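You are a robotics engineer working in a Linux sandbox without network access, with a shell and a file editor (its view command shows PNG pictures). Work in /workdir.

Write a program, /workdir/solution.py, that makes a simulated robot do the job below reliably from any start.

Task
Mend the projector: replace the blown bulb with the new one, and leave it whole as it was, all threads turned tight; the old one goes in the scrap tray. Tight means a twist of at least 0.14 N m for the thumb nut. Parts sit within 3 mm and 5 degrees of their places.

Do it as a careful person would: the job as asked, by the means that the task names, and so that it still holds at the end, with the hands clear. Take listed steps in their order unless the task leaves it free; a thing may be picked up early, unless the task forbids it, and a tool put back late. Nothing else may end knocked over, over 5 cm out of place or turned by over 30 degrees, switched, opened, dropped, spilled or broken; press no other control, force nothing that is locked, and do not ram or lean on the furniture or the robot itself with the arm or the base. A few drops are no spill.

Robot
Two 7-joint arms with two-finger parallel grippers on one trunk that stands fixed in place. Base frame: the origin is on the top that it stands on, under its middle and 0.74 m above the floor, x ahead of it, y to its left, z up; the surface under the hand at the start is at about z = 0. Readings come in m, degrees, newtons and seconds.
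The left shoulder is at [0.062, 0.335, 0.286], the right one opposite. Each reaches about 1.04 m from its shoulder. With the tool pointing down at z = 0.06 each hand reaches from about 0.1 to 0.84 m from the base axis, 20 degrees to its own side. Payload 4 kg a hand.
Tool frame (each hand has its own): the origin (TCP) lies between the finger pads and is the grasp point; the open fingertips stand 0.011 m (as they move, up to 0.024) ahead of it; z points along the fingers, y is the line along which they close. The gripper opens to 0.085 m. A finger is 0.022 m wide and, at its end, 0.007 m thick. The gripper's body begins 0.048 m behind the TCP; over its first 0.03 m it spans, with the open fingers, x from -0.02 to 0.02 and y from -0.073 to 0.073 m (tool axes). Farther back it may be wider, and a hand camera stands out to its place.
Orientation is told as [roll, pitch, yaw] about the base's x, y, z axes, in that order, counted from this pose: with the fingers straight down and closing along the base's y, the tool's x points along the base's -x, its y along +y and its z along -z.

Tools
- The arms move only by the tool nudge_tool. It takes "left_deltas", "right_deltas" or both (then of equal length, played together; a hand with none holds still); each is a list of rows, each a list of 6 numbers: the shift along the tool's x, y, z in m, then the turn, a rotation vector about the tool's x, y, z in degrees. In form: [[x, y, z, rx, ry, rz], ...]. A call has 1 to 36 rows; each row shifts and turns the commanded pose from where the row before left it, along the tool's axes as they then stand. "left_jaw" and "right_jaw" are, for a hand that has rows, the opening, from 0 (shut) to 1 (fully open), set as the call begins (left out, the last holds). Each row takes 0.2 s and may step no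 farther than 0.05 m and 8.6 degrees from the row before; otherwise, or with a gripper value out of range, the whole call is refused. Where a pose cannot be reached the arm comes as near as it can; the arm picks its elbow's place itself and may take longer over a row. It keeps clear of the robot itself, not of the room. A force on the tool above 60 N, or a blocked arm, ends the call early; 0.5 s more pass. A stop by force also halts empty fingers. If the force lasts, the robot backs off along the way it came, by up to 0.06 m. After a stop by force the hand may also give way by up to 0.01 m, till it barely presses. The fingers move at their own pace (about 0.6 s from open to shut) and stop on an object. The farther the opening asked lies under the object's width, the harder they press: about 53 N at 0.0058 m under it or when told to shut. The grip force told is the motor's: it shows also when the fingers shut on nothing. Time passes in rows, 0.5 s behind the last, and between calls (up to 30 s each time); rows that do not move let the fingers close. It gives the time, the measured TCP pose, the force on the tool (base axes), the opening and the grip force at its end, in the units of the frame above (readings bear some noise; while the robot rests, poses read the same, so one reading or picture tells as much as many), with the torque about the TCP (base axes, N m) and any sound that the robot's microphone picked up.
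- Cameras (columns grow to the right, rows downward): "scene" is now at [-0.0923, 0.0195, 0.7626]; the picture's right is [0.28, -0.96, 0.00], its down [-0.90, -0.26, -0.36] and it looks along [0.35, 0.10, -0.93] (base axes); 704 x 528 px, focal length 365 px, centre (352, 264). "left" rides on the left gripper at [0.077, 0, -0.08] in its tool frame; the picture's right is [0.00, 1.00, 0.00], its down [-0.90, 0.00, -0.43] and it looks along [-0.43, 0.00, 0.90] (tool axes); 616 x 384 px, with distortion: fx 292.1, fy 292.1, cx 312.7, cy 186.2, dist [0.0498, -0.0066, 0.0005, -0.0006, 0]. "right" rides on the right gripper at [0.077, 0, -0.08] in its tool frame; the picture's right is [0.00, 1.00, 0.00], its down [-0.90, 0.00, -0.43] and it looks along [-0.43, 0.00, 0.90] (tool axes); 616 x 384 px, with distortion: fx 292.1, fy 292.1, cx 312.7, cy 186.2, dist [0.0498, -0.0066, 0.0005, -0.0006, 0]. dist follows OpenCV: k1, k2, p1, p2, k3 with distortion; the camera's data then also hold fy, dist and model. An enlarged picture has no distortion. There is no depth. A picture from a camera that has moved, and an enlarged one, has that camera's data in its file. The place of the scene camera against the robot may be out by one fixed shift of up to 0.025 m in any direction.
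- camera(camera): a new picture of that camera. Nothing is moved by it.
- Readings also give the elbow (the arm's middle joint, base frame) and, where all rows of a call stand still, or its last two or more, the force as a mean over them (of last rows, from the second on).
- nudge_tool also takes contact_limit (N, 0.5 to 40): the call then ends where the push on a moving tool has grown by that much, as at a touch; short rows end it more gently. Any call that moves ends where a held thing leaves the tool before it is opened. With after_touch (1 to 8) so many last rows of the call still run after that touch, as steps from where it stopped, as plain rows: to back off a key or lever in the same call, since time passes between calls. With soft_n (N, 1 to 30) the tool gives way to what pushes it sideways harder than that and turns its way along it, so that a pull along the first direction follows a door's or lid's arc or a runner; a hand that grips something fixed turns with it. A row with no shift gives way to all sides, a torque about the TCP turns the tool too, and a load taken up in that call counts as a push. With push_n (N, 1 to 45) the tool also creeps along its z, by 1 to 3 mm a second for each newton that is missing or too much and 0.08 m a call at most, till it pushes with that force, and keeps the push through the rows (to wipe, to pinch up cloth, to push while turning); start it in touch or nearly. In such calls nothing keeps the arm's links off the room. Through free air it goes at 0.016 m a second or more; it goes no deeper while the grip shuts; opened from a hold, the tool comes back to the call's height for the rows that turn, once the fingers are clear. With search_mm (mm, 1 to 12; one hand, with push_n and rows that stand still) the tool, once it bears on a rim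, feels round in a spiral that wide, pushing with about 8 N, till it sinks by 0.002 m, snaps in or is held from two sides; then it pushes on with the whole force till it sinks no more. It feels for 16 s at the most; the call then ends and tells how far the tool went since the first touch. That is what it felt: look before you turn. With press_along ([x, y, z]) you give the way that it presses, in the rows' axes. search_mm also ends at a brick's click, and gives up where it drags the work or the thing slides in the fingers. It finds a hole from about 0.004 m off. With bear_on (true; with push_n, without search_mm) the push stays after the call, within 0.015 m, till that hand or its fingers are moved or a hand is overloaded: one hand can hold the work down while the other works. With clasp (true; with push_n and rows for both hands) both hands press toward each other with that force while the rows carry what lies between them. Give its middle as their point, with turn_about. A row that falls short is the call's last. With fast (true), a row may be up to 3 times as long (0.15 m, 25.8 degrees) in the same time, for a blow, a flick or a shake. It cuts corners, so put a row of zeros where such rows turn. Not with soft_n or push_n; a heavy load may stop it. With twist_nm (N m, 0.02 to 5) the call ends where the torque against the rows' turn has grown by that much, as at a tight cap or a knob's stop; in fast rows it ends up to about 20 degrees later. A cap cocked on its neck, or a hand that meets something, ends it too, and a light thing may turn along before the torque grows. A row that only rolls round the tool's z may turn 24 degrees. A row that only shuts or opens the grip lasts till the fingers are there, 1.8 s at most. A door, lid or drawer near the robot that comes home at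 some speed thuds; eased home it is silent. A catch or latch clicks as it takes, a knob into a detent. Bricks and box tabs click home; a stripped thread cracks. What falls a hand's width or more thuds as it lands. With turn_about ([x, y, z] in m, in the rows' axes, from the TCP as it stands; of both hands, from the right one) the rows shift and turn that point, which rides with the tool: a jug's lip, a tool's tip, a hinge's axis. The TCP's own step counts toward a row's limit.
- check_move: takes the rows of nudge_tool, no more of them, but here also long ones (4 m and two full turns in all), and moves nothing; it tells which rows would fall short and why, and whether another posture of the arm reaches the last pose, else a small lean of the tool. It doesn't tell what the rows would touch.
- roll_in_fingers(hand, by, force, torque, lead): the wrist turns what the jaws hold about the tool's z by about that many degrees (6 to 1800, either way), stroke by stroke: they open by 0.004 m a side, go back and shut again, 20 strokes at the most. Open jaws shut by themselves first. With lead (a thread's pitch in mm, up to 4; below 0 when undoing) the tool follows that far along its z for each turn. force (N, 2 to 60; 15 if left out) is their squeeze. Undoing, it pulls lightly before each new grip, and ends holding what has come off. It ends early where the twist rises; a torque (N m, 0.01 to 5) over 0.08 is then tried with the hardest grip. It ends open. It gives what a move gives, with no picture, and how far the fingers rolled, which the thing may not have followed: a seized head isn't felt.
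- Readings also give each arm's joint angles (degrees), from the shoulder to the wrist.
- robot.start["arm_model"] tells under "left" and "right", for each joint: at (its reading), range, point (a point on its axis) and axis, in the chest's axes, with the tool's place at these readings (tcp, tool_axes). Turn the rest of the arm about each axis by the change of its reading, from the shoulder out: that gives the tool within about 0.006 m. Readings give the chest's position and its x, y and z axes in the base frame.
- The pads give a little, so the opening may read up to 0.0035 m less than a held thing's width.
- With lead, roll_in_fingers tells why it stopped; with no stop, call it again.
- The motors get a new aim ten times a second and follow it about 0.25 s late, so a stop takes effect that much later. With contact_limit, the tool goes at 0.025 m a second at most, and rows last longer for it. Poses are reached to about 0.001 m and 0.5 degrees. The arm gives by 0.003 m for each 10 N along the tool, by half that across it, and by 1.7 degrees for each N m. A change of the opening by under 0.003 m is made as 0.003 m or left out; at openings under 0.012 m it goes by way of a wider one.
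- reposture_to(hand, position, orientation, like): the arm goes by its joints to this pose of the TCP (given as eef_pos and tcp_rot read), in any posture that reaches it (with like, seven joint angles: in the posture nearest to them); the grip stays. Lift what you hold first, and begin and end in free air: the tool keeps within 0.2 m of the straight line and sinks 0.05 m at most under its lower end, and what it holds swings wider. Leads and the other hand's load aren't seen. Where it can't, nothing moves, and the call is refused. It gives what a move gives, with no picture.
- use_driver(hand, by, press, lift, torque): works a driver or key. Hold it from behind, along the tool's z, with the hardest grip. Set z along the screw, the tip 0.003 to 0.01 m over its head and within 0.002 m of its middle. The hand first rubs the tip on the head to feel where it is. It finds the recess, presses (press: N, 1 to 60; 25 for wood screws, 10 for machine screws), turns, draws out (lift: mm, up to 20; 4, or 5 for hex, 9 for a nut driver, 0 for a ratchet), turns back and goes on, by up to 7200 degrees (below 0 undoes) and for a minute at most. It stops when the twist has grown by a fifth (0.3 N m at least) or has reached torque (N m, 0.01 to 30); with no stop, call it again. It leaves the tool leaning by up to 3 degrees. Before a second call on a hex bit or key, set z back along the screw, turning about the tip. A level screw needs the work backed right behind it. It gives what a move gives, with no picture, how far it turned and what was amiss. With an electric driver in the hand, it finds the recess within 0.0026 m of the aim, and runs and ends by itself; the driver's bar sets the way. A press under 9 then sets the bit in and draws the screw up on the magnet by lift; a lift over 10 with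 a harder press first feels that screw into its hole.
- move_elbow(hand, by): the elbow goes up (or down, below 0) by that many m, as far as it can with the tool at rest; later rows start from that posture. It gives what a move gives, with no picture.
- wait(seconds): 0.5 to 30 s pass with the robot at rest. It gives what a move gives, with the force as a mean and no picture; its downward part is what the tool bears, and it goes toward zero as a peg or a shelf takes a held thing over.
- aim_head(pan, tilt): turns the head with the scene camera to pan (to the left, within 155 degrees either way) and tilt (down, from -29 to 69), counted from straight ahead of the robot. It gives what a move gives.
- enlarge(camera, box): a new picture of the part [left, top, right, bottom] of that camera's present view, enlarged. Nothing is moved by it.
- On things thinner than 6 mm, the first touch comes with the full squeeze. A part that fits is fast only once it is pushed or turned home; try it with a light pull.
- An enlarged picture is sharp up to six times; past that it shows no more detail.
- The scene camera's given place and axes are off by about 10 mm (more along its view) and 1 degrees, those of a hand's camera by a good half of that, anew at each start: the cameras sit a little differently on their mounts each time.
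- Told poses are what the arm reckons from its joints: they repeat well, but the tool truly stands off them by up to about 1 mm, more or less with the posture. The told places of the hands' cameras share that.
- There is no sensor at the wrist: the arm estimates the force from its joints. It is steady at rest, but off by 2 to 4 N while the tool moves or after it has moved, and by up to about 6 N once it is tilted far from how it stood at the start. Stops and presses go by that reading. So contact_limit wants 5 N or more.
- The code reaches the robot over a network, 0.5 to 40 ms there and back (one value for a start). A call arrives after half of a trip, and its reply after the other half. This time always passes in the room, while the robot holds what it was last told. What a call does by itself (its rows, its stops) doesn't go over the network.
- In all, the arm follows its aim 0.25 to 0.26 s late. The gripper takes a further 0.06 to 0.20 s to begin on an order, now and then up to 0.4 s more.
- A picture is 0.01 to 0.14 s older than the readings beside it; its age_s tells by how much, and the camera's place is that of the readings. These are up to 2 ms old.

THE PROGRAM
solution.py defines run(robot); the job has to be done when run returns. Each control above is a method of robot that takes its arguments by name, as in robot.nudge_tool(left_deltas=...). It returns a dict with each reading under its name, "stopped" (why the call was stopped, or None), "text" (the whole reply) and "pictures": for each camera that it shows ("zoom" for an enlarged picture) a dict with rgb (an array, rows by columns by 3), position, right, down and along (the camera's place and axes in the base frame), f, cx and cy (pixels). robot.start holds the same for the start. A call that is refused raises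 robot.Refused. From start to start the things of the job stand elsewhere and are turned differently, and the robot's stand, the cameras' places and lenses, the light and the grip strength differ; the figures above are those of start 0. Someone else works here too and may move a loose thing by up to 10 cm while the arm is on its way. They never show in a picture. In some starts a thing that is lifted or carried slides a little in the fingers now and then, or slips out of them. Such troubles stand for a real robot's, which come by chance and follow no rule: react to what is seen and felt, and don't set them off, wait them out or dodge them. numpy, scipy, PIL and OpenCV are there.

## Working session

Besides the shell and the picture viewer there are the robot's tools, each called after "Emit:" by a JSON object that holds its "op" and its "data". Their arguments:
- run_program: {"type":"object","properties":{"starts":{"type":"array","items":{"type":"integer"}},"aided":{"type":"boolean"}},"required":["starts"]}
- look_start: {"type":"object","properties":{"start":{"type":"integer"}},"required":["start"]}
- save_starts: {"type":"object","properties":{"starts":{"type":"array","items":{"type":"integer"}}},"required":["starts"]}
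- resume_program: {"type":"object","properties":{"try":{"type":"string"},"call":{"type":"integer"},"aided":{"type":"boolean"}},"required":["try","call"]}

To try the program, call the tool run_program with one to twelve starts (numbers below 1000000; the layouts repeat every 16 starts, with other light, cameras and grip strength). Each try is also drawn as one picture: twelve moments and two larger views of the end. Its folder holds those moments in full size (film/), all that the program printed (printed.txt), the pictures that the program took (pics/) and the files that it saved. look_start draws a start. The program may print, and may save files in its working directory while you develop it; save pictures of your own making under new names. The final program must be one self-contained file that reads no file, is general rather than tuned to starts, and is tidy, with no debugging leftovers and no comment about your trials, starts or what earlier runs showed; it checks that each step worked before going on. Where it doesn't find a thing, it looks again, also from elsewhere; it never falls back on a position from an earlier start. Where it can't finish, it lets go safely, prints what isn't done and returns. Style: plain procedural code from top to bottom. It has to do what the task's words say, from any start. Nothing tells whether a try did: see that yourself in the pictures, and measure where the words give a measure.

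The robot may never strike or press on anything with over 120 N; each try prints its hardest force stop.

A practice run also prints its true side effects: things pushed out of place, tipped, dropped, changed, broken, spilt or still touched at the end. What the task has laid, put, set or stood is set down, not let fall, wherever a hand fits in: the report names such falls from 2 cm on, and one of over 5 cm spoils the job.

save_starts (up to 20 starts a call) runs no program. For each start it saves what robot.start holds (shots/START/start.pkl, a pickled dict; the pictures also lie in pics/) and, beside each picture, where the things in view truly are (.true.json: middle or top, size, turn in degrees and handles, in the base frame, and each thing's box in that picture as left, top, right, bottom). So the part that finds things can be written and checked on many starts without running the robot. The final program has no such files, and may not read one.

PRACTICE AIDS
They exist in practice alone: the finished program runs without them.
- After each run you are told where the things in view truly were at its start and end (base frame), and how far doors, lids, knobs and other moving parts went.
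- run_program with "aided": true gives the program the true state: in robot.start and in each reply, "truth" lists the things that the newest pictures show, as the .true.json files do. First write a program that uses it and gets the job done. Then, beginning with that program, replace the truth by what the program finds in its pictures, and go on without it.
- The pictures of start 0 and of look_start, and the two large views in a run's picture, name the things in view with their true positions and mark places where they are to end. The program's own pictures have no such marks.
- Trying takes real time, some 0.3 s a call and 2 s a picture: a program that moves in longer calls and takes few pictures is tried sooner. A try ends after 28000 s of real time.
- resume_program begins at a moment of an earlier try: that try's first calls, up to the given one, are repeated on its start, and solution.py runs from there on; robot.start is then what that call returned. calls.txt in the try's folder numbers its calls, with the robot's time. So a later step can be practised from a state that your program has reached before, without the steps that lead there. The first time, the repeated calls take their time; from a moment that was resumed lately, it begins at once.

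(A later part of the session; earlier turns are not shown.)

View /workdir/pics/t9.png

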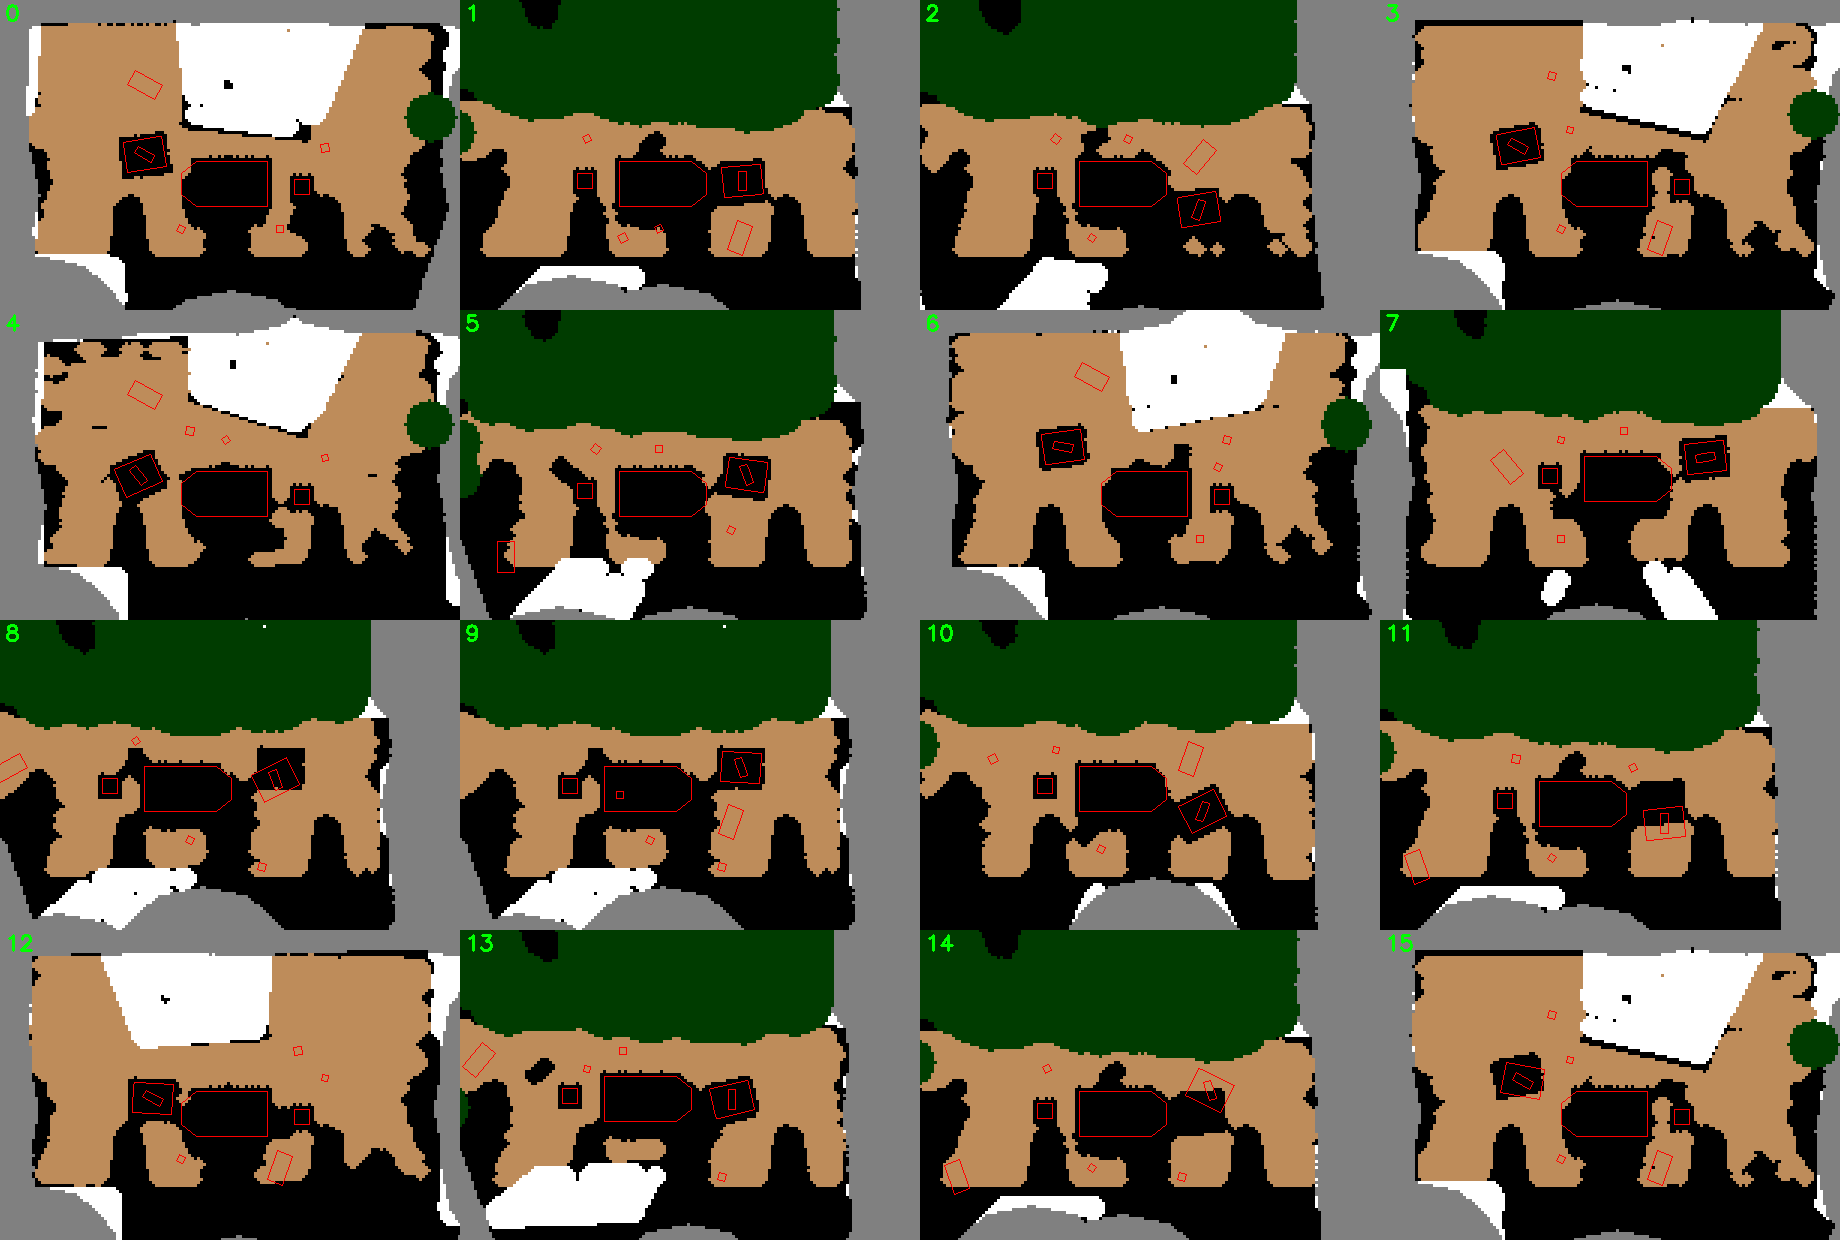

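```bash
cd /workdir; ls; ls dev; wc -l dev/*.py; cat dev/a_motion.py
```

```text
dev
mont.py
pics
runs
shots
solution.py
start0
a_motion.py
b0_view.py
b1_fit.py
b_things.py
c_sight.py
cal.pkl
d_plan.py
e1.py
e2.py
e3.py
e4.py
e5.py
e6.py
e7.py
e8.py
geo.py
kin0.py
lib0.py
lib1.py
m0.npy
m1.py
off.py
t1.py
t10.py
t11.py
t12.py
t13.py
t14.py
t15.py
t2.py
t3.py
t4.py
t5.py
t6.py
t7.py
t8.py
t9.py
t_fk.py
t_ik.py
x_collect.py
x_collect2.py
  267 dev/a_motion.py
   37 dev/b0_view.py
   63 dev/b1_fit.py
  122 dev/b_things.py
  262 dev/c_sight.py
  303 dev/d_plan.py
   22 dev/e1.py
   24 dev/e2.py
   44 dev/e3.py
   46 dev/e4.py
   16 dev/e5.py
   32 dev/e6.py
   60 dev/e7.py
   21 dev/e8.py
   16 dev/geo.py
   26 dev/kin0.py
   49 dev/lib0.py
   38 dev/lib1.py
    5 dev/m1.py
   42 dev/off.py
   14 dev/t1.py
   25 dev/t10.py
   28 dev/t11.py
   15 dev/t12.py
   12 dev/t13.py
   19 dev/t14.py
   15 dev/t15.py
   53 dev/t2.py
   29 dev/t3.py
   17 dev/t4.py
   17 dev/t5.py
   22 dev/t6.py
   11 dev/t7.py
   14 dev/t8.py
   51 dev/t9.py
   18 dev/t_fk.py
   13 dev/t_ik.py
   47 dev/x_collect.py
   25 dev/x_collect2.py
 1940 total
"""Mend the projector: nuts off, hood off, old bulb to the tray, new bulb in, hood on, nuts tight.

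Lengths are in m, angles in degrees, and poses are 4 x 4 matrices in the base frame.
A step that goes wrong raises RuntimeError; it is then begun again from a fresh look.
"""
import itertools

import cv2
import numpy as np
from scipy.optimize import least_squares
from scipy.spatial.distance import cdist
from scipy.spatial.transform import Rotation

# ----------------------------------------------------------------------------- poses

FINGERS_DOWN = np.diag([1.0, -1.0, -1.0, 1.0])
HALF_TURN = np.diag([-1.0, -1.0, 1.0, 1.0])


def shift(x=0.0, y=0.0, z=0.0):
    pose = np.eye(4)
    pose[:3, 3] = x, y, z
    return pose


def turn(axis, degrees):
    i, j = {"x": (1, 2), "y": (2, 0), "z": (0, 1)}[axis]
    cos, sin = np.cos(np.radians(degrees)), np.sin(np.radians(degrees))
    pose = np.eye(4)
    pose[i, i], pose[i, j], pose[j, i], pose[j, j] = cos, -sin, sin, cos
    return pose


def step(row):
    """The pose change of a row: a shift, then a rotation vector."""
    pose = shift(*row[:3])
    pose[:3, :3] = cv2.Rodrigues(np.radians(np.array(row[3:], float)))[0]
    return pose


def row_between(first, second):
    change = np.linalg.inv(first) @ second
    return np.r_[change[:3, 3], Rotation.from_matrix(change[:3, :3]).as_rotvec(degrees=True)]


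def apply(pose, points):
    return np.asarray(points) @ pose[:3, :3].T + pose[:3, 3]


def bearing(vector):
    return np.degrees(np.arctan2(vector[1], vector[0]))


def distance(first, second):
    return np.linalg.norm(first[:3, 3] - second[:3, 3])


def raised(pose, height):
    return shift(z=height) @ pose


def tool_pose(point, heading, lean=0.0):
    """Fingers down at a point, the camera toward the heading; a lean above 0 lowers the camera."""
    return shift(*point) @ turn("z", heading) @ turn("y", lean) @ FINGERS_DOWN


# ----------------------------------------------------------------------------- the arms

SIDE = {"left": 1, "right": -1}
UPPER_ARM, FOREARM, WRIST_TO_TCP = 0.421, 0.3145, 0.3095
JOINT_LIMITS = np.array([170, 120, 170, 142, 170, 113, 170])
FULL_OPENING = 0.085

rig = {}


def shoulder(hand):
    return np.array([0.06, 0.33 * SIDE[hand], 0.286])


def other(hand):
    return "left" if hand == "right" else "right"


def outward(hand, point):
    """The heading at which the last joint is in the middle of its range."""
    return bearing(np.asarray(point)[:2] - shoulder(hand)[:2])


def links(hand, joints):
    """Elbow, wrist and tool pose at these joint angles."""
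    side = SIDE[hand]
    elbow = (shift(*shoulder(hand)) @ turn("z", -side * joints[0]) @ turn("y", joints[1])
             @ shift(z=UPPER_ARM))
    wrist = elbow @ turn("z", side * joints[2]) @ turn("y", joints[3]) @ shift(z=FOREARM)
    tool = (wrist @ turn("z", side * joints[4]) @ turn("y", joints[5]) @ turn("z", side * joints[6])
            @ shift(z=WRIST_TO_TCP) @ HALF_TURN)
    return elbow[:3, 3], wrist[:3, 3], tool


def posture(hand, pose, like=np.zeros(7)):
    """Joint angles for a tool pose with the elbow straight up, or None if it is out of reach."""
    span = pose[:3, 3] - WRIST_TO_TCP * pose[:3, 2] - shoulder(hand)
    length = np.linalg.norm(span)
    if not 0.2 < length < UPPER_ARM + FOREARM - 0.015 or np.hypot(span[0], span[1]) < 0.1:
        return None
    bend = np.arccos((length ** 2 - UPPER_ARM ** 2 - FOREARM ** 2) / (2 * UPPER_ARM * FOREARM))
    tip = np.arccos(span[2] / length) - np.arcsin(FOREARM * np.sin(bend) / length)
    swing, tip, bend = bearing(span), np.degrees(tip), np.degrees(bend)
    hand_turn = (turn("z", swing) @ turn("y", tip + bend)).T @ pose @ HALF_TURN
    options = []
    for flip in (0, 180):
        roll = (bearing(hand_turn[:3, 2]) + flip + 180) % 360 - 180
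        rest = turn("z", -roll) @ hand_turn
        pitch = np.degrees(np.arctan2(rest[0, 2], rest[2, 2]))
        spin = bearing((turn("y", -pitch) @ rest)[:3, 0])
        side = SIDE[hand]
        joints = np.array([-side * swing, tip, 0, bend, side * roll, pitch, side * spin])
        if abs(swing) < 125 and (np.abs(joints) < JOINT_LIMITS).all():
            options.append(joints)
    return min(options, key=lambda q: abs(q[4]) + 0.5 * abs(q[4] - like[4]), default=None)


def fingertip(width):
    """How far the fingertips stand ahead of the TCP at this opening."""
    return np.sqrt(0.0572 ** 2 - (width / 2 - 0.005) ** 2) - 0.0328


def finger_balls(width):
    """Balls (x, y, z, radius) in the tool frame that cover both fingers."""
    pad, tip = width / 2, fingertip(width)
    quarter = [(0.0075, pad + 0.0035, tip - 0.0035, 0.005), (0.0075, pad + 0.0035, tip - 0.012, 0.005),
               (0.0075, pad + 0.005, tip - 0.022, 0.007), (0.0065, pad + 0.01, tip - 0.036, 0.011),
               (0.0065, pad + 0.0255, tip - 0.051, 0.011), (0.013, pad + 0.006, tip - 0.048, 0.011),
               (0.005, pad / 2 + 0.04, -0.056, 0.016), (0.004, 0.054, -0.078, 0.02)]
    return np.array([(a * x, b * y, z, r) for x, y, z, r in quarter for a in (1, -1) for b in (1, -1)])


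HAND_BALLS = np.array([
    (0, 0.02, -0.073, 0.029), (0, -0.02, -0.073, 0.029), (0, 0, -0.11, 0.048), (0, 0, -0.15, 0.052),
    (-0.04, 0, -0.107, 0.033), (0.072, 0.01, -0.092, 0.031), (0.072, -0.01, -0.092, 0.031),
    (0.048, 0.025, -0.175, 0.036), (0.048, -0.025, -0.175, 0.036), (0, 0, -0.2, 0.058),
    (0, 0, -0.25, 0.06), (0, 0, -0.31, 0.068)])
MAST_BALLS = np.array([(-0.01 - 0.105 * t, 0, 0.13 + 0.47 * t, 0.03) for t in np.linspace(-0.1, 1.1, 20)]
                      + [(-0.11, 0, 0.76, 0.1)])


def placed(pose, balls):
    return np.c_[apply(pose, balls[:, :3]), balls[:, 3]]


def rod(start, end, radius, count):
    return np.c_[np.linspace(start, end, count), np.full(count, radius)]


def column_balls(hand):
    return rod(shoulder(hand) * [1, 1, 0], shoulder(hand), 0.048, 13)


def arm_balls(hand, joints):
    elbow, wrist, _ = links(hand, joints)
    return np.r_[rod(shoulder(hand), elbow, 0.068, 8), rod(elbow, wrist, 0.064, 6)]


def robot_balls(hand):
    """Balls that cover one whole arm as it stands."""
    gripper = np.r_[HAND_BALLS, finger_balls(reading(hand, "gripper_width"))]
    return np.r_[column_balls(hand), arm_balls(hand, reading(hand, "joint angles")),
                 placed(measured(hand), gripper)]


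# ----------------------------------------------------------------------------- commands


def command(name, **arguments):
    reply = getattr(rig["robot"], name)(**arguments)
    if "clock" in reply:
        rig["now"] = reply
    return reply


def reading(hand, name):
    return np.array(rig["now"][hand + "_" + name])


def measured(hand):
    pose = shift(*reading(hand, "eef_pos"))
    angles = Rotation.from_euler("xyz", reading(hand, "tcp_rot"), degrees=True)
    pose[:3, :3] = angles.as_matrix() @ np.diag([-1.0, 1.0, -1.0])
    return pose


def aim(hand):
    """The pose that the hand was last told to take."""
    return rig["aim"][hand]


def rows_through(hand, poses):
    """Rows from the present aim through these poses, as finely rounded as the robot takes them."""
    rows, at = [], aim(hand)
    for pose in poses:
        row = row_between(at, pose)
        rows.append(np.r_[row[:3].round(4), row[3:].round(1)].tolist())
        at = at @ step(rows[-1])
    return rows, at


def stopped_as_asked(hand, reply):
    """True for a stop by a touch or a twist that was asked for; any other stop is a trouble."""
    why = reply["stopped"] or ("out of reach" if "out of reach" in reply["text"] else None)
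    if why:
        rig["aim"][hand] = measured(hand)
        if "asked" not in why:
            raise RuntimeError("the %s hand stopped: %s" % (hand, why))
    return bool(why)


def play(hand, poses, width=None, **limits):
    """Move through the poses, a row each. Returns whether one of the limits ended the move."""
    for first in range(0, len(poses), 36):
        rows, end = rows_through(hand, poses[first:first + 36])
        arguments = {hand + "_deltas": rows, **limits}
        if width is not None:
            arguments[hand + "_jaw"] = float(np.clip(width / FULL_OPENING, 0, 1))
        reply = command("nudge_tool", **arguments)
        rig["aim"][hand] = end
        if stopped_as_asked(hand, reply):
            return True
    return False


def line(first, second, stride=0.03, sweep=8.0):
    row = row_between(first, second)
    count = int(np.ceil(max(1, np.linalg.norm(row[:3]) / stride, np.linalg.norm(row[3:]) / sweep)))
    return [first @ step(row * (i + 1) / count) for i in range(count)]


def move(hand, pose, width=None, stride=0.03, **limits):
    return play(hand, line(aim(hand), pose, stride), width, **limits)


def set_jaws(hand, width):
    play(hand, [aim(hand)], width)
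    return float(reading(hand, "gripper_width"))


def spin(hand, degrees, advance=0.0, width=None, per_row=12.0, **limits):
    """Turn about the tool's z while advancing along it; the jaws are set before the turn."""
    count = int(np.ceil(abs(degrees) / per_row))
    parts = np.arange(0 if width is not None else 1, count + 1) / count
    poses = [aim(hand) @ shift(z=advance * part) @ turn("z", degrees * part) for part in parts]
    return play(hand, poses, width, **limits)


def reposture(hand, pose, joints):
    """Go to a pose by the joints. Returns False if the robot refuses."""
    angles = Rotation.from_matrix(pose[:3, :3] @ np.diag([-1.0, 1.0, -1.0])).as_euler("xyz", degrees=True)
    try:
        reply = command("reposture_to", hand=hand, position=pose[:3, 3].round(4).tolist(),
                        orientation=angles.round(2).tolist(), like=joints.round(1).tolist())
    except rig["robot"].Refused:
        return False
    rig["aim"][hand] = pose
    stopped_as_asked(hand, reply)
    return True
```

```bash
cd /workdir; cat dev/b_things.py; cat dev/c_sight.py
```

```text
# ----------------------------------------------------------------------------- the things
# A shape has a frame at its middle, z along its axis (the projector's is on the table under the
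# hood, x toward the lens). Its "parts" are convex coloured pieces to find it by, "details" serve
# the last steps of a fit, and "blocks" are the boxes that the robot has to keep clear of.


def box(x, y, z):
    return np.array(list(itertools.product(x, y, z)), float)


def turned(*profile, x=0.0):
    """The points of a round part about a vertical axis, from pairs of radius and height."""
    angles = np.linspace(0, 2 * np.pi, 24, endpoint=False)
    return np.array([(x + r * np.cos(a), r * np.sin(a), z) for r, z in profile for a in angles])


def solid(half, parts, details=(), **more):
    blocks = np.array([[(-h, h) for h in half]])
    return {"half": half, "parts": parts, "details": list(details), "blocks": blocks, **more}


DECK, HOOD_TOP, POST_TOP, SOCKET_TOP, TRAY_FLOOR = 0.078, 0.148, 0.159, 0.092, 0.004
PITCH = 0.001
BULB_BASE = (turned((0.0097, -0.03), (0.0097, -0.0115)), "brass")
BULB_GLASS = turned((0.0105, -0.0115), (0.0125, -0.007), (0.0125, 0.0205))
BULB_CAP = turned((0.0125, 0.0205), (0.0122, 0.0235), (0.009, 0.0275), (0.003, 0.03))
BULB = {"width": 0.025, "pinch": 0.011, "waist": 0.007, "round": True}
TRAY_OUTLINE = np.concatenate([turned((0.011, 0.014), (0.006, -0.014)) + corner
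                               for corner in box((-0.054, 0.054), (-0.039, 0.039), (0,))])

NUT = solid((0.011, 0.011, 0.0075), [(turned((0.0107, -0.0075), (0.0107, 0.007)), "brass")],
            [(turned((0.0033, 0.0068)), "dark")],
            width=0.0218, pinch=0.0065, waist=0.0, round=True)
NEW_BULB = solid((0.0125, 0.0125, 0.03), [(BULB_CAP, "blue"), BULB_BASE, (BULB_GLASS, "grey")], **BULB)
OLD_BULB = solid((0.0125, 0.0125, 0.03), [BULB_BASE, (np.r_[BULB_GLASS, BULB_CAP], "dark")], **BULB)
HOOD = solid((0.052, 0.027, 0.035), [(box((-0.052, 0.052), (-0.027, 0.027), (-0.035, 0.035)), "teal")],
             [(box((x - 0.0017, x + 0.0017), (-0.0164, 0.0164), (0.0354,)), "slot")
              for x in 0.0015 + 0.0097 * np.arange(-2.5, 3)],
             width=0.054, pinch=0.027, round=False)
HOLDER = solid((0.025, 0.025, 0.009), [(box((-0.025, 0.025), (-0.025, 0.025), (-0.009, 0.009)), "brass")],
               round=False)
TRAY = solid((0.065, 0.05, 0.014), [(TRAY_OUTLINE, "red")], round=False, blocks=np.array([
    [(-0.065, -0.057), (-0.05, 0.05), (-0.014, 0.014)], [(0.057, 0.065), (-0.05, 0.05), (-0.014, 0.014)],
    [(-0.065, 0.065), (-0.05, -0.042), (-0.014, 0.014)], [(-0.065, 0.065), (0.042, 0.05), (-0.014, 0.014)],
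    [(-0.065, 0.065), (-0.05, 0.05), (-0.014, TRAY_FLOOR - 0.014)]]))
PROJECTOR = {
    "parts": [(box((-0.0812, -0.0628), (0.0478, 0.0606), (0.080, 0.083)), "red"),
              (box((-0.094, 0.141), (-0.074, 0.074), (0, DECK - 0.001)), "grey")],
    "details": [], "round": False,
    "blocks": np.array([
        [(-0.095, 0.142), (-0.075, 0.075), (0, DECK)], [(0.1, 0.108), (-0.07, 0.07), (0, 0.137)],
        [(0.108, 0.193), (-0.036, 0.036), (0.07, 0.146)], [(-0.084, -0.06), (0.046, 0.062), (0, 0.088)],
        [(0.0425, 0.0475), (0.0175, 0.0225), (0, POST_TOP)],
        [(-0.0475, -0.0425), (-0.0225, -0.0175), (0, POST_TOP)],
        [(0.019, 0.027), (-0.017, 0.017), (0, 0.13)], [(-0.04, -0.03), (-0.017, 0.017), (0, 0.13)]])}
SOCKET_RING = (turned((0.0158, DECK), (0.0158, SOCKET_TOP - 0.001), x=-0.008), "light")
MAST_BLOCKS = np.array([[(-0.055, 0.055), (-0.055, 0.055), (0, 0.06)], [(-0.1, 0.072), (-0.03, 0.03), (0, 0.115)]])

SHAPES = {"projector": PROJECTOR, "hood": HOOD, "front nut": NUT, "rear nut": NUT, "old bulb": OLD_BULB,
          "new bulb": NEW_BULB, "tray": TRAY, "holder": HOLDER}
HOMES = {"hood": shift(0, 0, 0.113), "front nut": shift(0.0452, 0.0201, 0.1555),
         "rear nut": shift(-0.0452, -0.0201, 0.1555), "old bulb": shift(-0.008, 0, 0.108),
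         "new bulb": shift(-0.008, 0, 0.108)}

where = {}
mounted = set()


def home(name):
    return where["projector"] @ HOMES[name]


def upright(pose):
    return pose[2, 2] > 0.8


def hull_points(name):
    return np.concatenate([points for points, _ in SHAPES[name]["parts"]])


def pieces(name, kind):
    """The parts or details of a thing; the projector's take in what is mounted on it in sight."""
    own = list(SHAPES[name][kind])
    if name == "projector":
        riders = [rider for rider in ("hood", "front nut", "rear nut") if rider in mounted]
        own = [(apply(HOMES[rider], points), colour)
               for rider in riders for points, colour in SHAPES[rider][kind]] + own
        if kind == "details" and "hood" not in mounted:
            own.append(SOCKET_RING)
    return own


def within(name, point, half_x, half_y, middle=0.0):
    if name not in where:
        return False
    x, y, _ = apply(np.linalg.inv(where[name]), point)
    return abs(x - middle) < half_x and abs(y) < half_y


def ground(name, point):
    """The height of the surface on which a loose thing would rest at a point."""
    if name in ("projector", "tray", "holder"):
        return 0.0
    if name != "hood" and within("hood", point, 0.052, 0.027):
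        return where["hood"][2, 3] + HOOD["half"][2]
    if within("projector", point, 0.118, 0.075, 0.0235):
        return DECK
    return TRAY_FLOOR if within("tray", point, 0.06, 0.045) else 0.0


def resting_poses(name):
    """The ways in which a thing can rest with its middle over the origin."""
    shape = SHAPES[name]
    if name == "projector":
        return [turn("z", yaw) for yaw in range(0, 360, 10)]
    standing = shift(z=shape["half"][2])
    if not shape["round"]:
        return [turn("z", yaw) @ standing for yaw in range(0, 360 if name == "hood" else 180, 15)]
    lying = shift(z=shape["half"][0]) @ turn("y", 90)
    return [standing] + [turn("z", yaw) @ lying for yaw in range(0, 360, 20)]


# ----------------------------------------------------------------------------- pictures

CONTRAST = {"teal": 0.2, "slot": 0.12, "red": 0.25, "brass": 0.2, "blue": 0.15, "grey": 0.12, "dark": 0.2,
            "light": 0.15}
WOOD = (0.195, 0.465)
SURE = 0.48


def colour_cast(red, yellow, light):
    """How far the commonest warm colour in a wide picture is from that of the wooden table."""
    warm = (light > 3.8) & (light < 5.2)
    counts, reds, yellows = np.histogram2d(red[warm], yellow[warm], (40, 45), ((0, 0.4), (0.28, 0.73)))
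    i, j = np.unravel_index(cv2.GaussianBlur(counts, (0, 0), 1.5).argmax(), counts.shape)
    return np.float32(reds[i] - WOOD[0]), np.float32(yellows[j] - WOOD[1])


def make_view(camera, picture):
    """A picture as maps of how much each pixel has of each colour, and which pixels count as that colour."""
    mount = shift(*picture["position"])
    mount[:3, :3] = np.array([picture["right"], picture["down"], picture["along"]]).T
    r, g, b = cv2.split(np.log(cv2.GaussianBlur(picture["rgb"].astype(np.float32), (0, 0), 0.8) + 10))
    red, yellow, light = r - g, (r + g) / 2 - b, (r + g + b) / 3
    if camera not in rig["cast"]:
        rig["cast"][camera] = colour_cast(red, yellow, light)
    red, yellow = red - rig["cast"][camera][0], yellow - rig["cast"][camera][1]
    teal, brass = -0.75 * red - 0.5 * yellow, np.maximum(yellow, 12 * (r - np.log(238)))
    masks = {"teal": (red < -0.13) & (yellow < 0.03) & (red < 1.25 * yellow),
             "blue": (yellow < -0.12) & (red < -0.07) & (red >= 1.25 * yellow),
             "brass": (brass > 0.78) & (red < 0.5), "red": (red > 0.5) & (yellow < red + 0.1),
             "grey": (np.abs(red) < 0.14) & (np.abs(yellow - 0.05) < 0.25),
             "dark": (light < 4.05) & (np.abs(red) < 0.2) & (np.abs(yellow) < 0.3),
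             "wood": (np.abs(red - WOOD[0]) < 0.11) & (np.abs(yellow - WOOD[1] - 0.03) < 0.2)}
    return {"camera": camera, "mount": mount, "size": np.array(r.shape[::-1]), "focal": picture["f"],
            "centre": np.array([picture["cx"], picture["cy"]]),
            "dist": np.array(picture.get("dist", np.zeros(5)), float), "masks": masks,
            "teal": teal, "slot": -teal, "red": red, "brass": brass, "blue": -yellow,
            "grey": -np.abs(yellow), "dark": -light, "light": light}


def look(camera):
    return make_view(camera, command("camera", camera=camera)["pictures"][camera])


def look_closer(view, point, times):
    """An enlarged picture about a point, from the camera of a view that has just been taken."""
    half = view["size"] / times / 2
    middle = np.clip(project(view, point)[0], half, view["size"] - half)
    edges = np.r_[middle - half, middle + half].round().astype(int).tolist()
    return make_view(view["camera"], command("enlarge", camera=view["camera"], box=edges)["pictures"]["zoom"])


def camera_pose(view):
    return view["mount"] @ step(rig["camera error"][view["camera"]])


def project(view, points):
    """The pixels of points; those behind the camera land far outside the picture."""
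    pose = camera_pose(view)
    local = (np.atleast_2d(points) - pose[:3, 3]) @ pose[:3, :3]
    x, y = np.clip(local[:, :2] / np.maximum(local[:, 2:], 1e-3), -2.5, 2.5).T
    k1, k2, p1, p2, k3 = view["dist"]
    r2 = x * x + y * y
    gain = 1 + r2 * (k1 + r2 * (k2 + r2 * k3))
    bent = np.c_[x * gain + 2 * p1 * x * y + p2 * (r2 + 2 * x * x),
                 y * gain + 2 * p2 * x * y + p1 * (r2 + 2 * y * y)]
    return bent * view["focal"] + view["centre"]


def point_seen(view, pixel, height):
    """The point at a given height that shows at a pixel, or None."""
    flat = ((np.asarray(pixel) - view["centre"]) / view["focal"]).reshape(1, 1, 2)
    pose = camera_pose(view)
    ray = pose[:3, :3] @ np.r_[cv2.undistortPoints(flat, np.eye(3), view["dist"]).ravel(), 1]
    if ray[2] > -0.15 or pose[2, 3] < height + 0.02:
        return None
    return pose[:3, 3] + ray * (height - pose[2, 3]) / ray[2]


def sample(image, pixels):
    grid = np.asarray(pixels, np.float32)
    return cv2.remap(image, grid[..., 0], grid[..., 1], cv2.INTER_LINEAR, borderMode=cv2.BORDER_REPLICATE)


def inside(view, pixels):
    return ((pixels > 2) & (pixels < view["size"] - 3)).all(axis=-1)


def paint(canvas, pixels, value):
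    hull = cv2.convexHull(np.round(pixels * 8).astype(np.int32))
    cv2.fillConvexPoly(canvas, hull, int(value), cv2.LINE_8, 3)


# ----------------------------------------------------------------------------- fitting shapes to edges


def outline(view, points):
    """Points along the outline of a convex part in a picture, with their outward directions there."""
    pixels = project(view, points)
    hull = cv2.convexHull(pixels.astype(np.float32), returnPoints=False).ravel()
    sides = pixels[np.roll(hull, -1)] - pixels[hull]
    lengths = np.linalg.norm(sides, axis=1) + 1e-9
    ends = np.cumsum(lengths)
    count = int(np.clip(ends[-1] / 3, 12, 120))
    along = (np.arange(count) + 0.5) * ends[-1] / count
    side = np.searchsorted(ends, along)
    share = ((ends[side] - along) / lengths[side])[:, None]
    spots = points[hull[side]] * share + points[np.roll(hull, -1)[side]] * (1 - share)
    return spots, sides[side][:, ::-1] * [1, -1] / lengths[side, None]


def find_edges(view, name, pose, reach):
    """Seek the edges of a thing across its outlines, as far as reach.

    Each row holds a point of the thing, the direction across the outline there, and how far
    along that direction the edge lies in the picture."""
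    parts = pieces(name, "parts") + (pieces(name, "details") if reach < 0.0035 else [])
    found = []
    for points, colour in parts:
        spots, normals = outline(view, apply(pose, points))
        pixels = project(view, spots)
        depth = np.linalg.norm(camera_pose(view)[:3, 3] - spots.mean(axis=0))
        span = float(np.clip(reach * view["focal"] / depth, 2.5, 40))
        offsets = np.arange(-np.ceil(span) - 1.5, np.ceil(span) + 2, 0.5)
        profiles = sample(view[colour], pixels[:, None] + offsets[:, None] * normals[:, None])
        drop, offsets = (profiles[:, :-6] - profiles[:, 6:]) / CONTRAST[colour], offsets[3:-3]
        peaks = (drop[:, 1:-1] >= drop[:, :-2]) & (drop[:, 1:-1] > drop[:, 2:]) & (drop[:, 1:-1] > 1)
        merit = (1 + 0.2 * drop) * (1 - 0.4 * (offsets / np.ceil(span)) ** 2)
        best = np.argmax(merit[:, 1:-1] * peaks, axis=1) + 1
        before, top, after = (drop[np.arange(len(best)), best + k] for k in (-1, 0, 1))
        at = offsets[best] + 0.25 * (after - before) / np.maximum(2 * top - before - after, 1e-6)
        rows = np.c_[apply(np.linalg.inv(pose), spots), normals, (pixels * normals).sum(axis=1) + at]
        found.append(rows[peaks.any(axis=1) & inside(view, pixels)])
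    return np.concatenate(found)


def misses(view, edges, pose, reach):
    """How far the outlines lie from the edges found, with wild ones weighed down."""
    if not len(edges):
        return np.zeros(0)
    off = (project(view, apply(pose, edges[:, :3])) * edges[:, 3:5]).sum(axis=1) - edges[:, 5]
    return np.sign(off) * np.sqrt(np.log1p((off / max(0.5, 300 * reach)) ** 2))


def fit(view, name, pose, frame, spread, reaches=(0.008, 0.005, 0.003, 0.0015)):
    """Move a thing onto its edges in a picture. Spread tells how far it may be off along and
    about each axis of the frame; where that is zero, it stays."""
    free = np.flatnonzero(spread)
    local = np.linalg.inv(frame) @ pose

    def changed(amounts):
        row = np.zeros(6)
        row[free] = amounts * np.array(spread)[free]
        return frame @ step(row) @ local

    amounts = np.zeros(len(free))
    for reach in reaches:
        edges = find_edges(view, name, changed(amounts), reach)
        amounts = least_squares(lambda x: np.r_[misses(view, edges, changed(x), reach), x], amounts,
                                diff_step=None, xtol=1e-4, ftol=1e-5).x
    return changed(amounts)


def fit_resting(view, name, pose):
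    turns = 0 if SHAPES[name]["round"] and upright(pose) else 10
    return fit(view, name, pose, shift(*pose[:3, 3]), (0.01, 0.01, 0, 0, 0, turns))


# ----------------------------------------------------------------------------- finding things


def likeness(view, name, pose):
    """How well the colours in a picture match a thing at this pose, from 0 to 1."""
    parts = [(apply(pose, points), colour) for points, colour in pieces(name, "parts")]
    eye = camera_pose(view)[:3, 3]
    parts.sort(key=lambda part: -np.linalg.norm(part[0].mean(axis=0) - eye))
    pixels = [project(view, points) for points, _ in parts]
    low, high = np.concatenate(pixels).min(axis=0), np.concatenate(pixels).max(axis=0)
    margin = 2 + min(0.3 * (high - low).min(), 20)
    low = np.clip(low - margin, 0, view["size"]).astype(int)
    high = np.clip(high + margin, 0, view["size"]).astype(int)
    if (high - low).min() < 4:
        return 0.0
    window = np.s_[low[1]:high[1], low[0]:high[0]]
    colours = sorted({colour for _, colour in parts})
    labels = np.zeros((high - low)[::-1], np.uint8)
    for corners, (_, colour) in zip(pixels, parts):
        paint(labels, corners - low, colours.index(colour) + 1)
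    total = weights = 0.0
    for label, colour in enumerate(colours, 1):
        drawn, seen = labels == label, view["masks"][colour][window]
        weight = min(drawn.sum() / (0.03 * max((labels > 0).sum(), 1)), 1)
        either = drawn if colour in ("grey", "dark") else drawn | seen
        total += weight * np.sqrt((drawn & seen).sum() / max(either.sum(), 1))
        weights += weight
    shown = inside(view, np.concatenate(pixels)).mean()
    around = view["masks"]["wood"][window][labels == 0]
    on_table = name != "projector" and ground(name, pose[:3, 3]) == 0
    setting = min(1, 0.4 + 2 * around.mean()) if on_table and len(around) else 1
    return (total / max(weights, 1e-6)) ** 2 * min(1, 0.3 + 1.4 * shown) * setting


def taken(name, pose):
    """Whether a pose is out of the robot's reach, or another thing is known to be there."""
    if min(np.linalg.norm(pose[:2, 3] - shoulder(hand)[:2]) for hand in SIDE) > 0.7:
        return True
    for neighbour, at in where.items():
        if neighbour not in (name, "projector", "tray", "hood") and SHAPES[name]["round"]:
            ends = apply(at, [(0, 0, z * SHAPES[neighbour]["half"][2]) for z in (-0.7, 0, 0.7)])
            if np.linalg.norm(ends - pose[:3, 3], axis=1).min() < SHAPES[neighbour]["half"][0] + 0.006:
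                return True
    return any(distance(pose, wrong) < 0.025 for wrong in rig["false leads"].get(name, []))


def patches(view, colour):
    """The largest patches of a colour, as their areas and middles."""
    _, _, stats, middles = cv2.connectedComponentsWithStats(view["masks"][colour].astype(np.uint8))
    return sorted(zip(stats[1:, cv2.CC_STAT_AREA], middles[1:].tolist()), reverse=True)[:25]


def guesses(view, name):
    """Poses in which a thing would explain one of the patches of its leading colours."""
    levels = (0.0, TRAY_FLOOR, DECK, HOOD_TOP, 2 * HOOD["half"][2])
    for points, colour in pieces(name, "parts")[:2 if name == "new bulb" else 1]:
        for (area, pixel), level in itertools.product(patches(view, colour), levels):
            for rest in resting_poses(name):
                lead = apply(rest, points.mean(axis=0))
                point = point_seen(view, pixel, level + lead[2])
                if point is None:
                    break
                pose = shift(*(point - lead)) @ rest
                if abs(ground(name, pose[:3, 3]) - level) > 0.002:
                    continue
                drawn = cv2.convexHull(project(view, apply(pose, points)).astype(np.float32))
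                if not 0.08 * cv2.contourArea(drawn) < area < 2.5 * cv2.contourArea(drawn) + 10:
                    break
                if not taken(name, pose):
                    yield pose


def matches(view, name):
    """The best matches for a thing in a picture, as likeness and pose, two at most from one place."""
    leads = []
    for pose in sorted(guesses(view, name), key=lambda pose: -likeness(view, name, pose)):
        if len(leads) < 6 and sum(distance(pose, lead) < 0.04 for lead in leads) < 2:
            leads.append(pose)
    fitted = [fit_resting(view, name, pose) for pose in leads]
    return sorted(((likeness(view, name, pose), pose) for pose in fitted), key=lambda match: -match[0])


def seek(view, name):
    """The pose of a thing in a picture just taken, or None. What looks small is checked enlarged."""
    checked = []
    for score, pose in matches(view, name):
        times = min(5, distance(camera_pose(view), pose) / np.ptp(hull_points(name), axis=0).max() / 4)
        if times > 1.5 and score > 0.15 and all(distance(pose, seen) > 0.04 for seen in checked):
            checked.append(pose)
            score, pose = (matches(look_closer(view, pose[:3, 3], times), name) + [(0, None)])[0]
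        elif times > 1.5:
            continue
        if score > SURE:
            return pose
    return None
```

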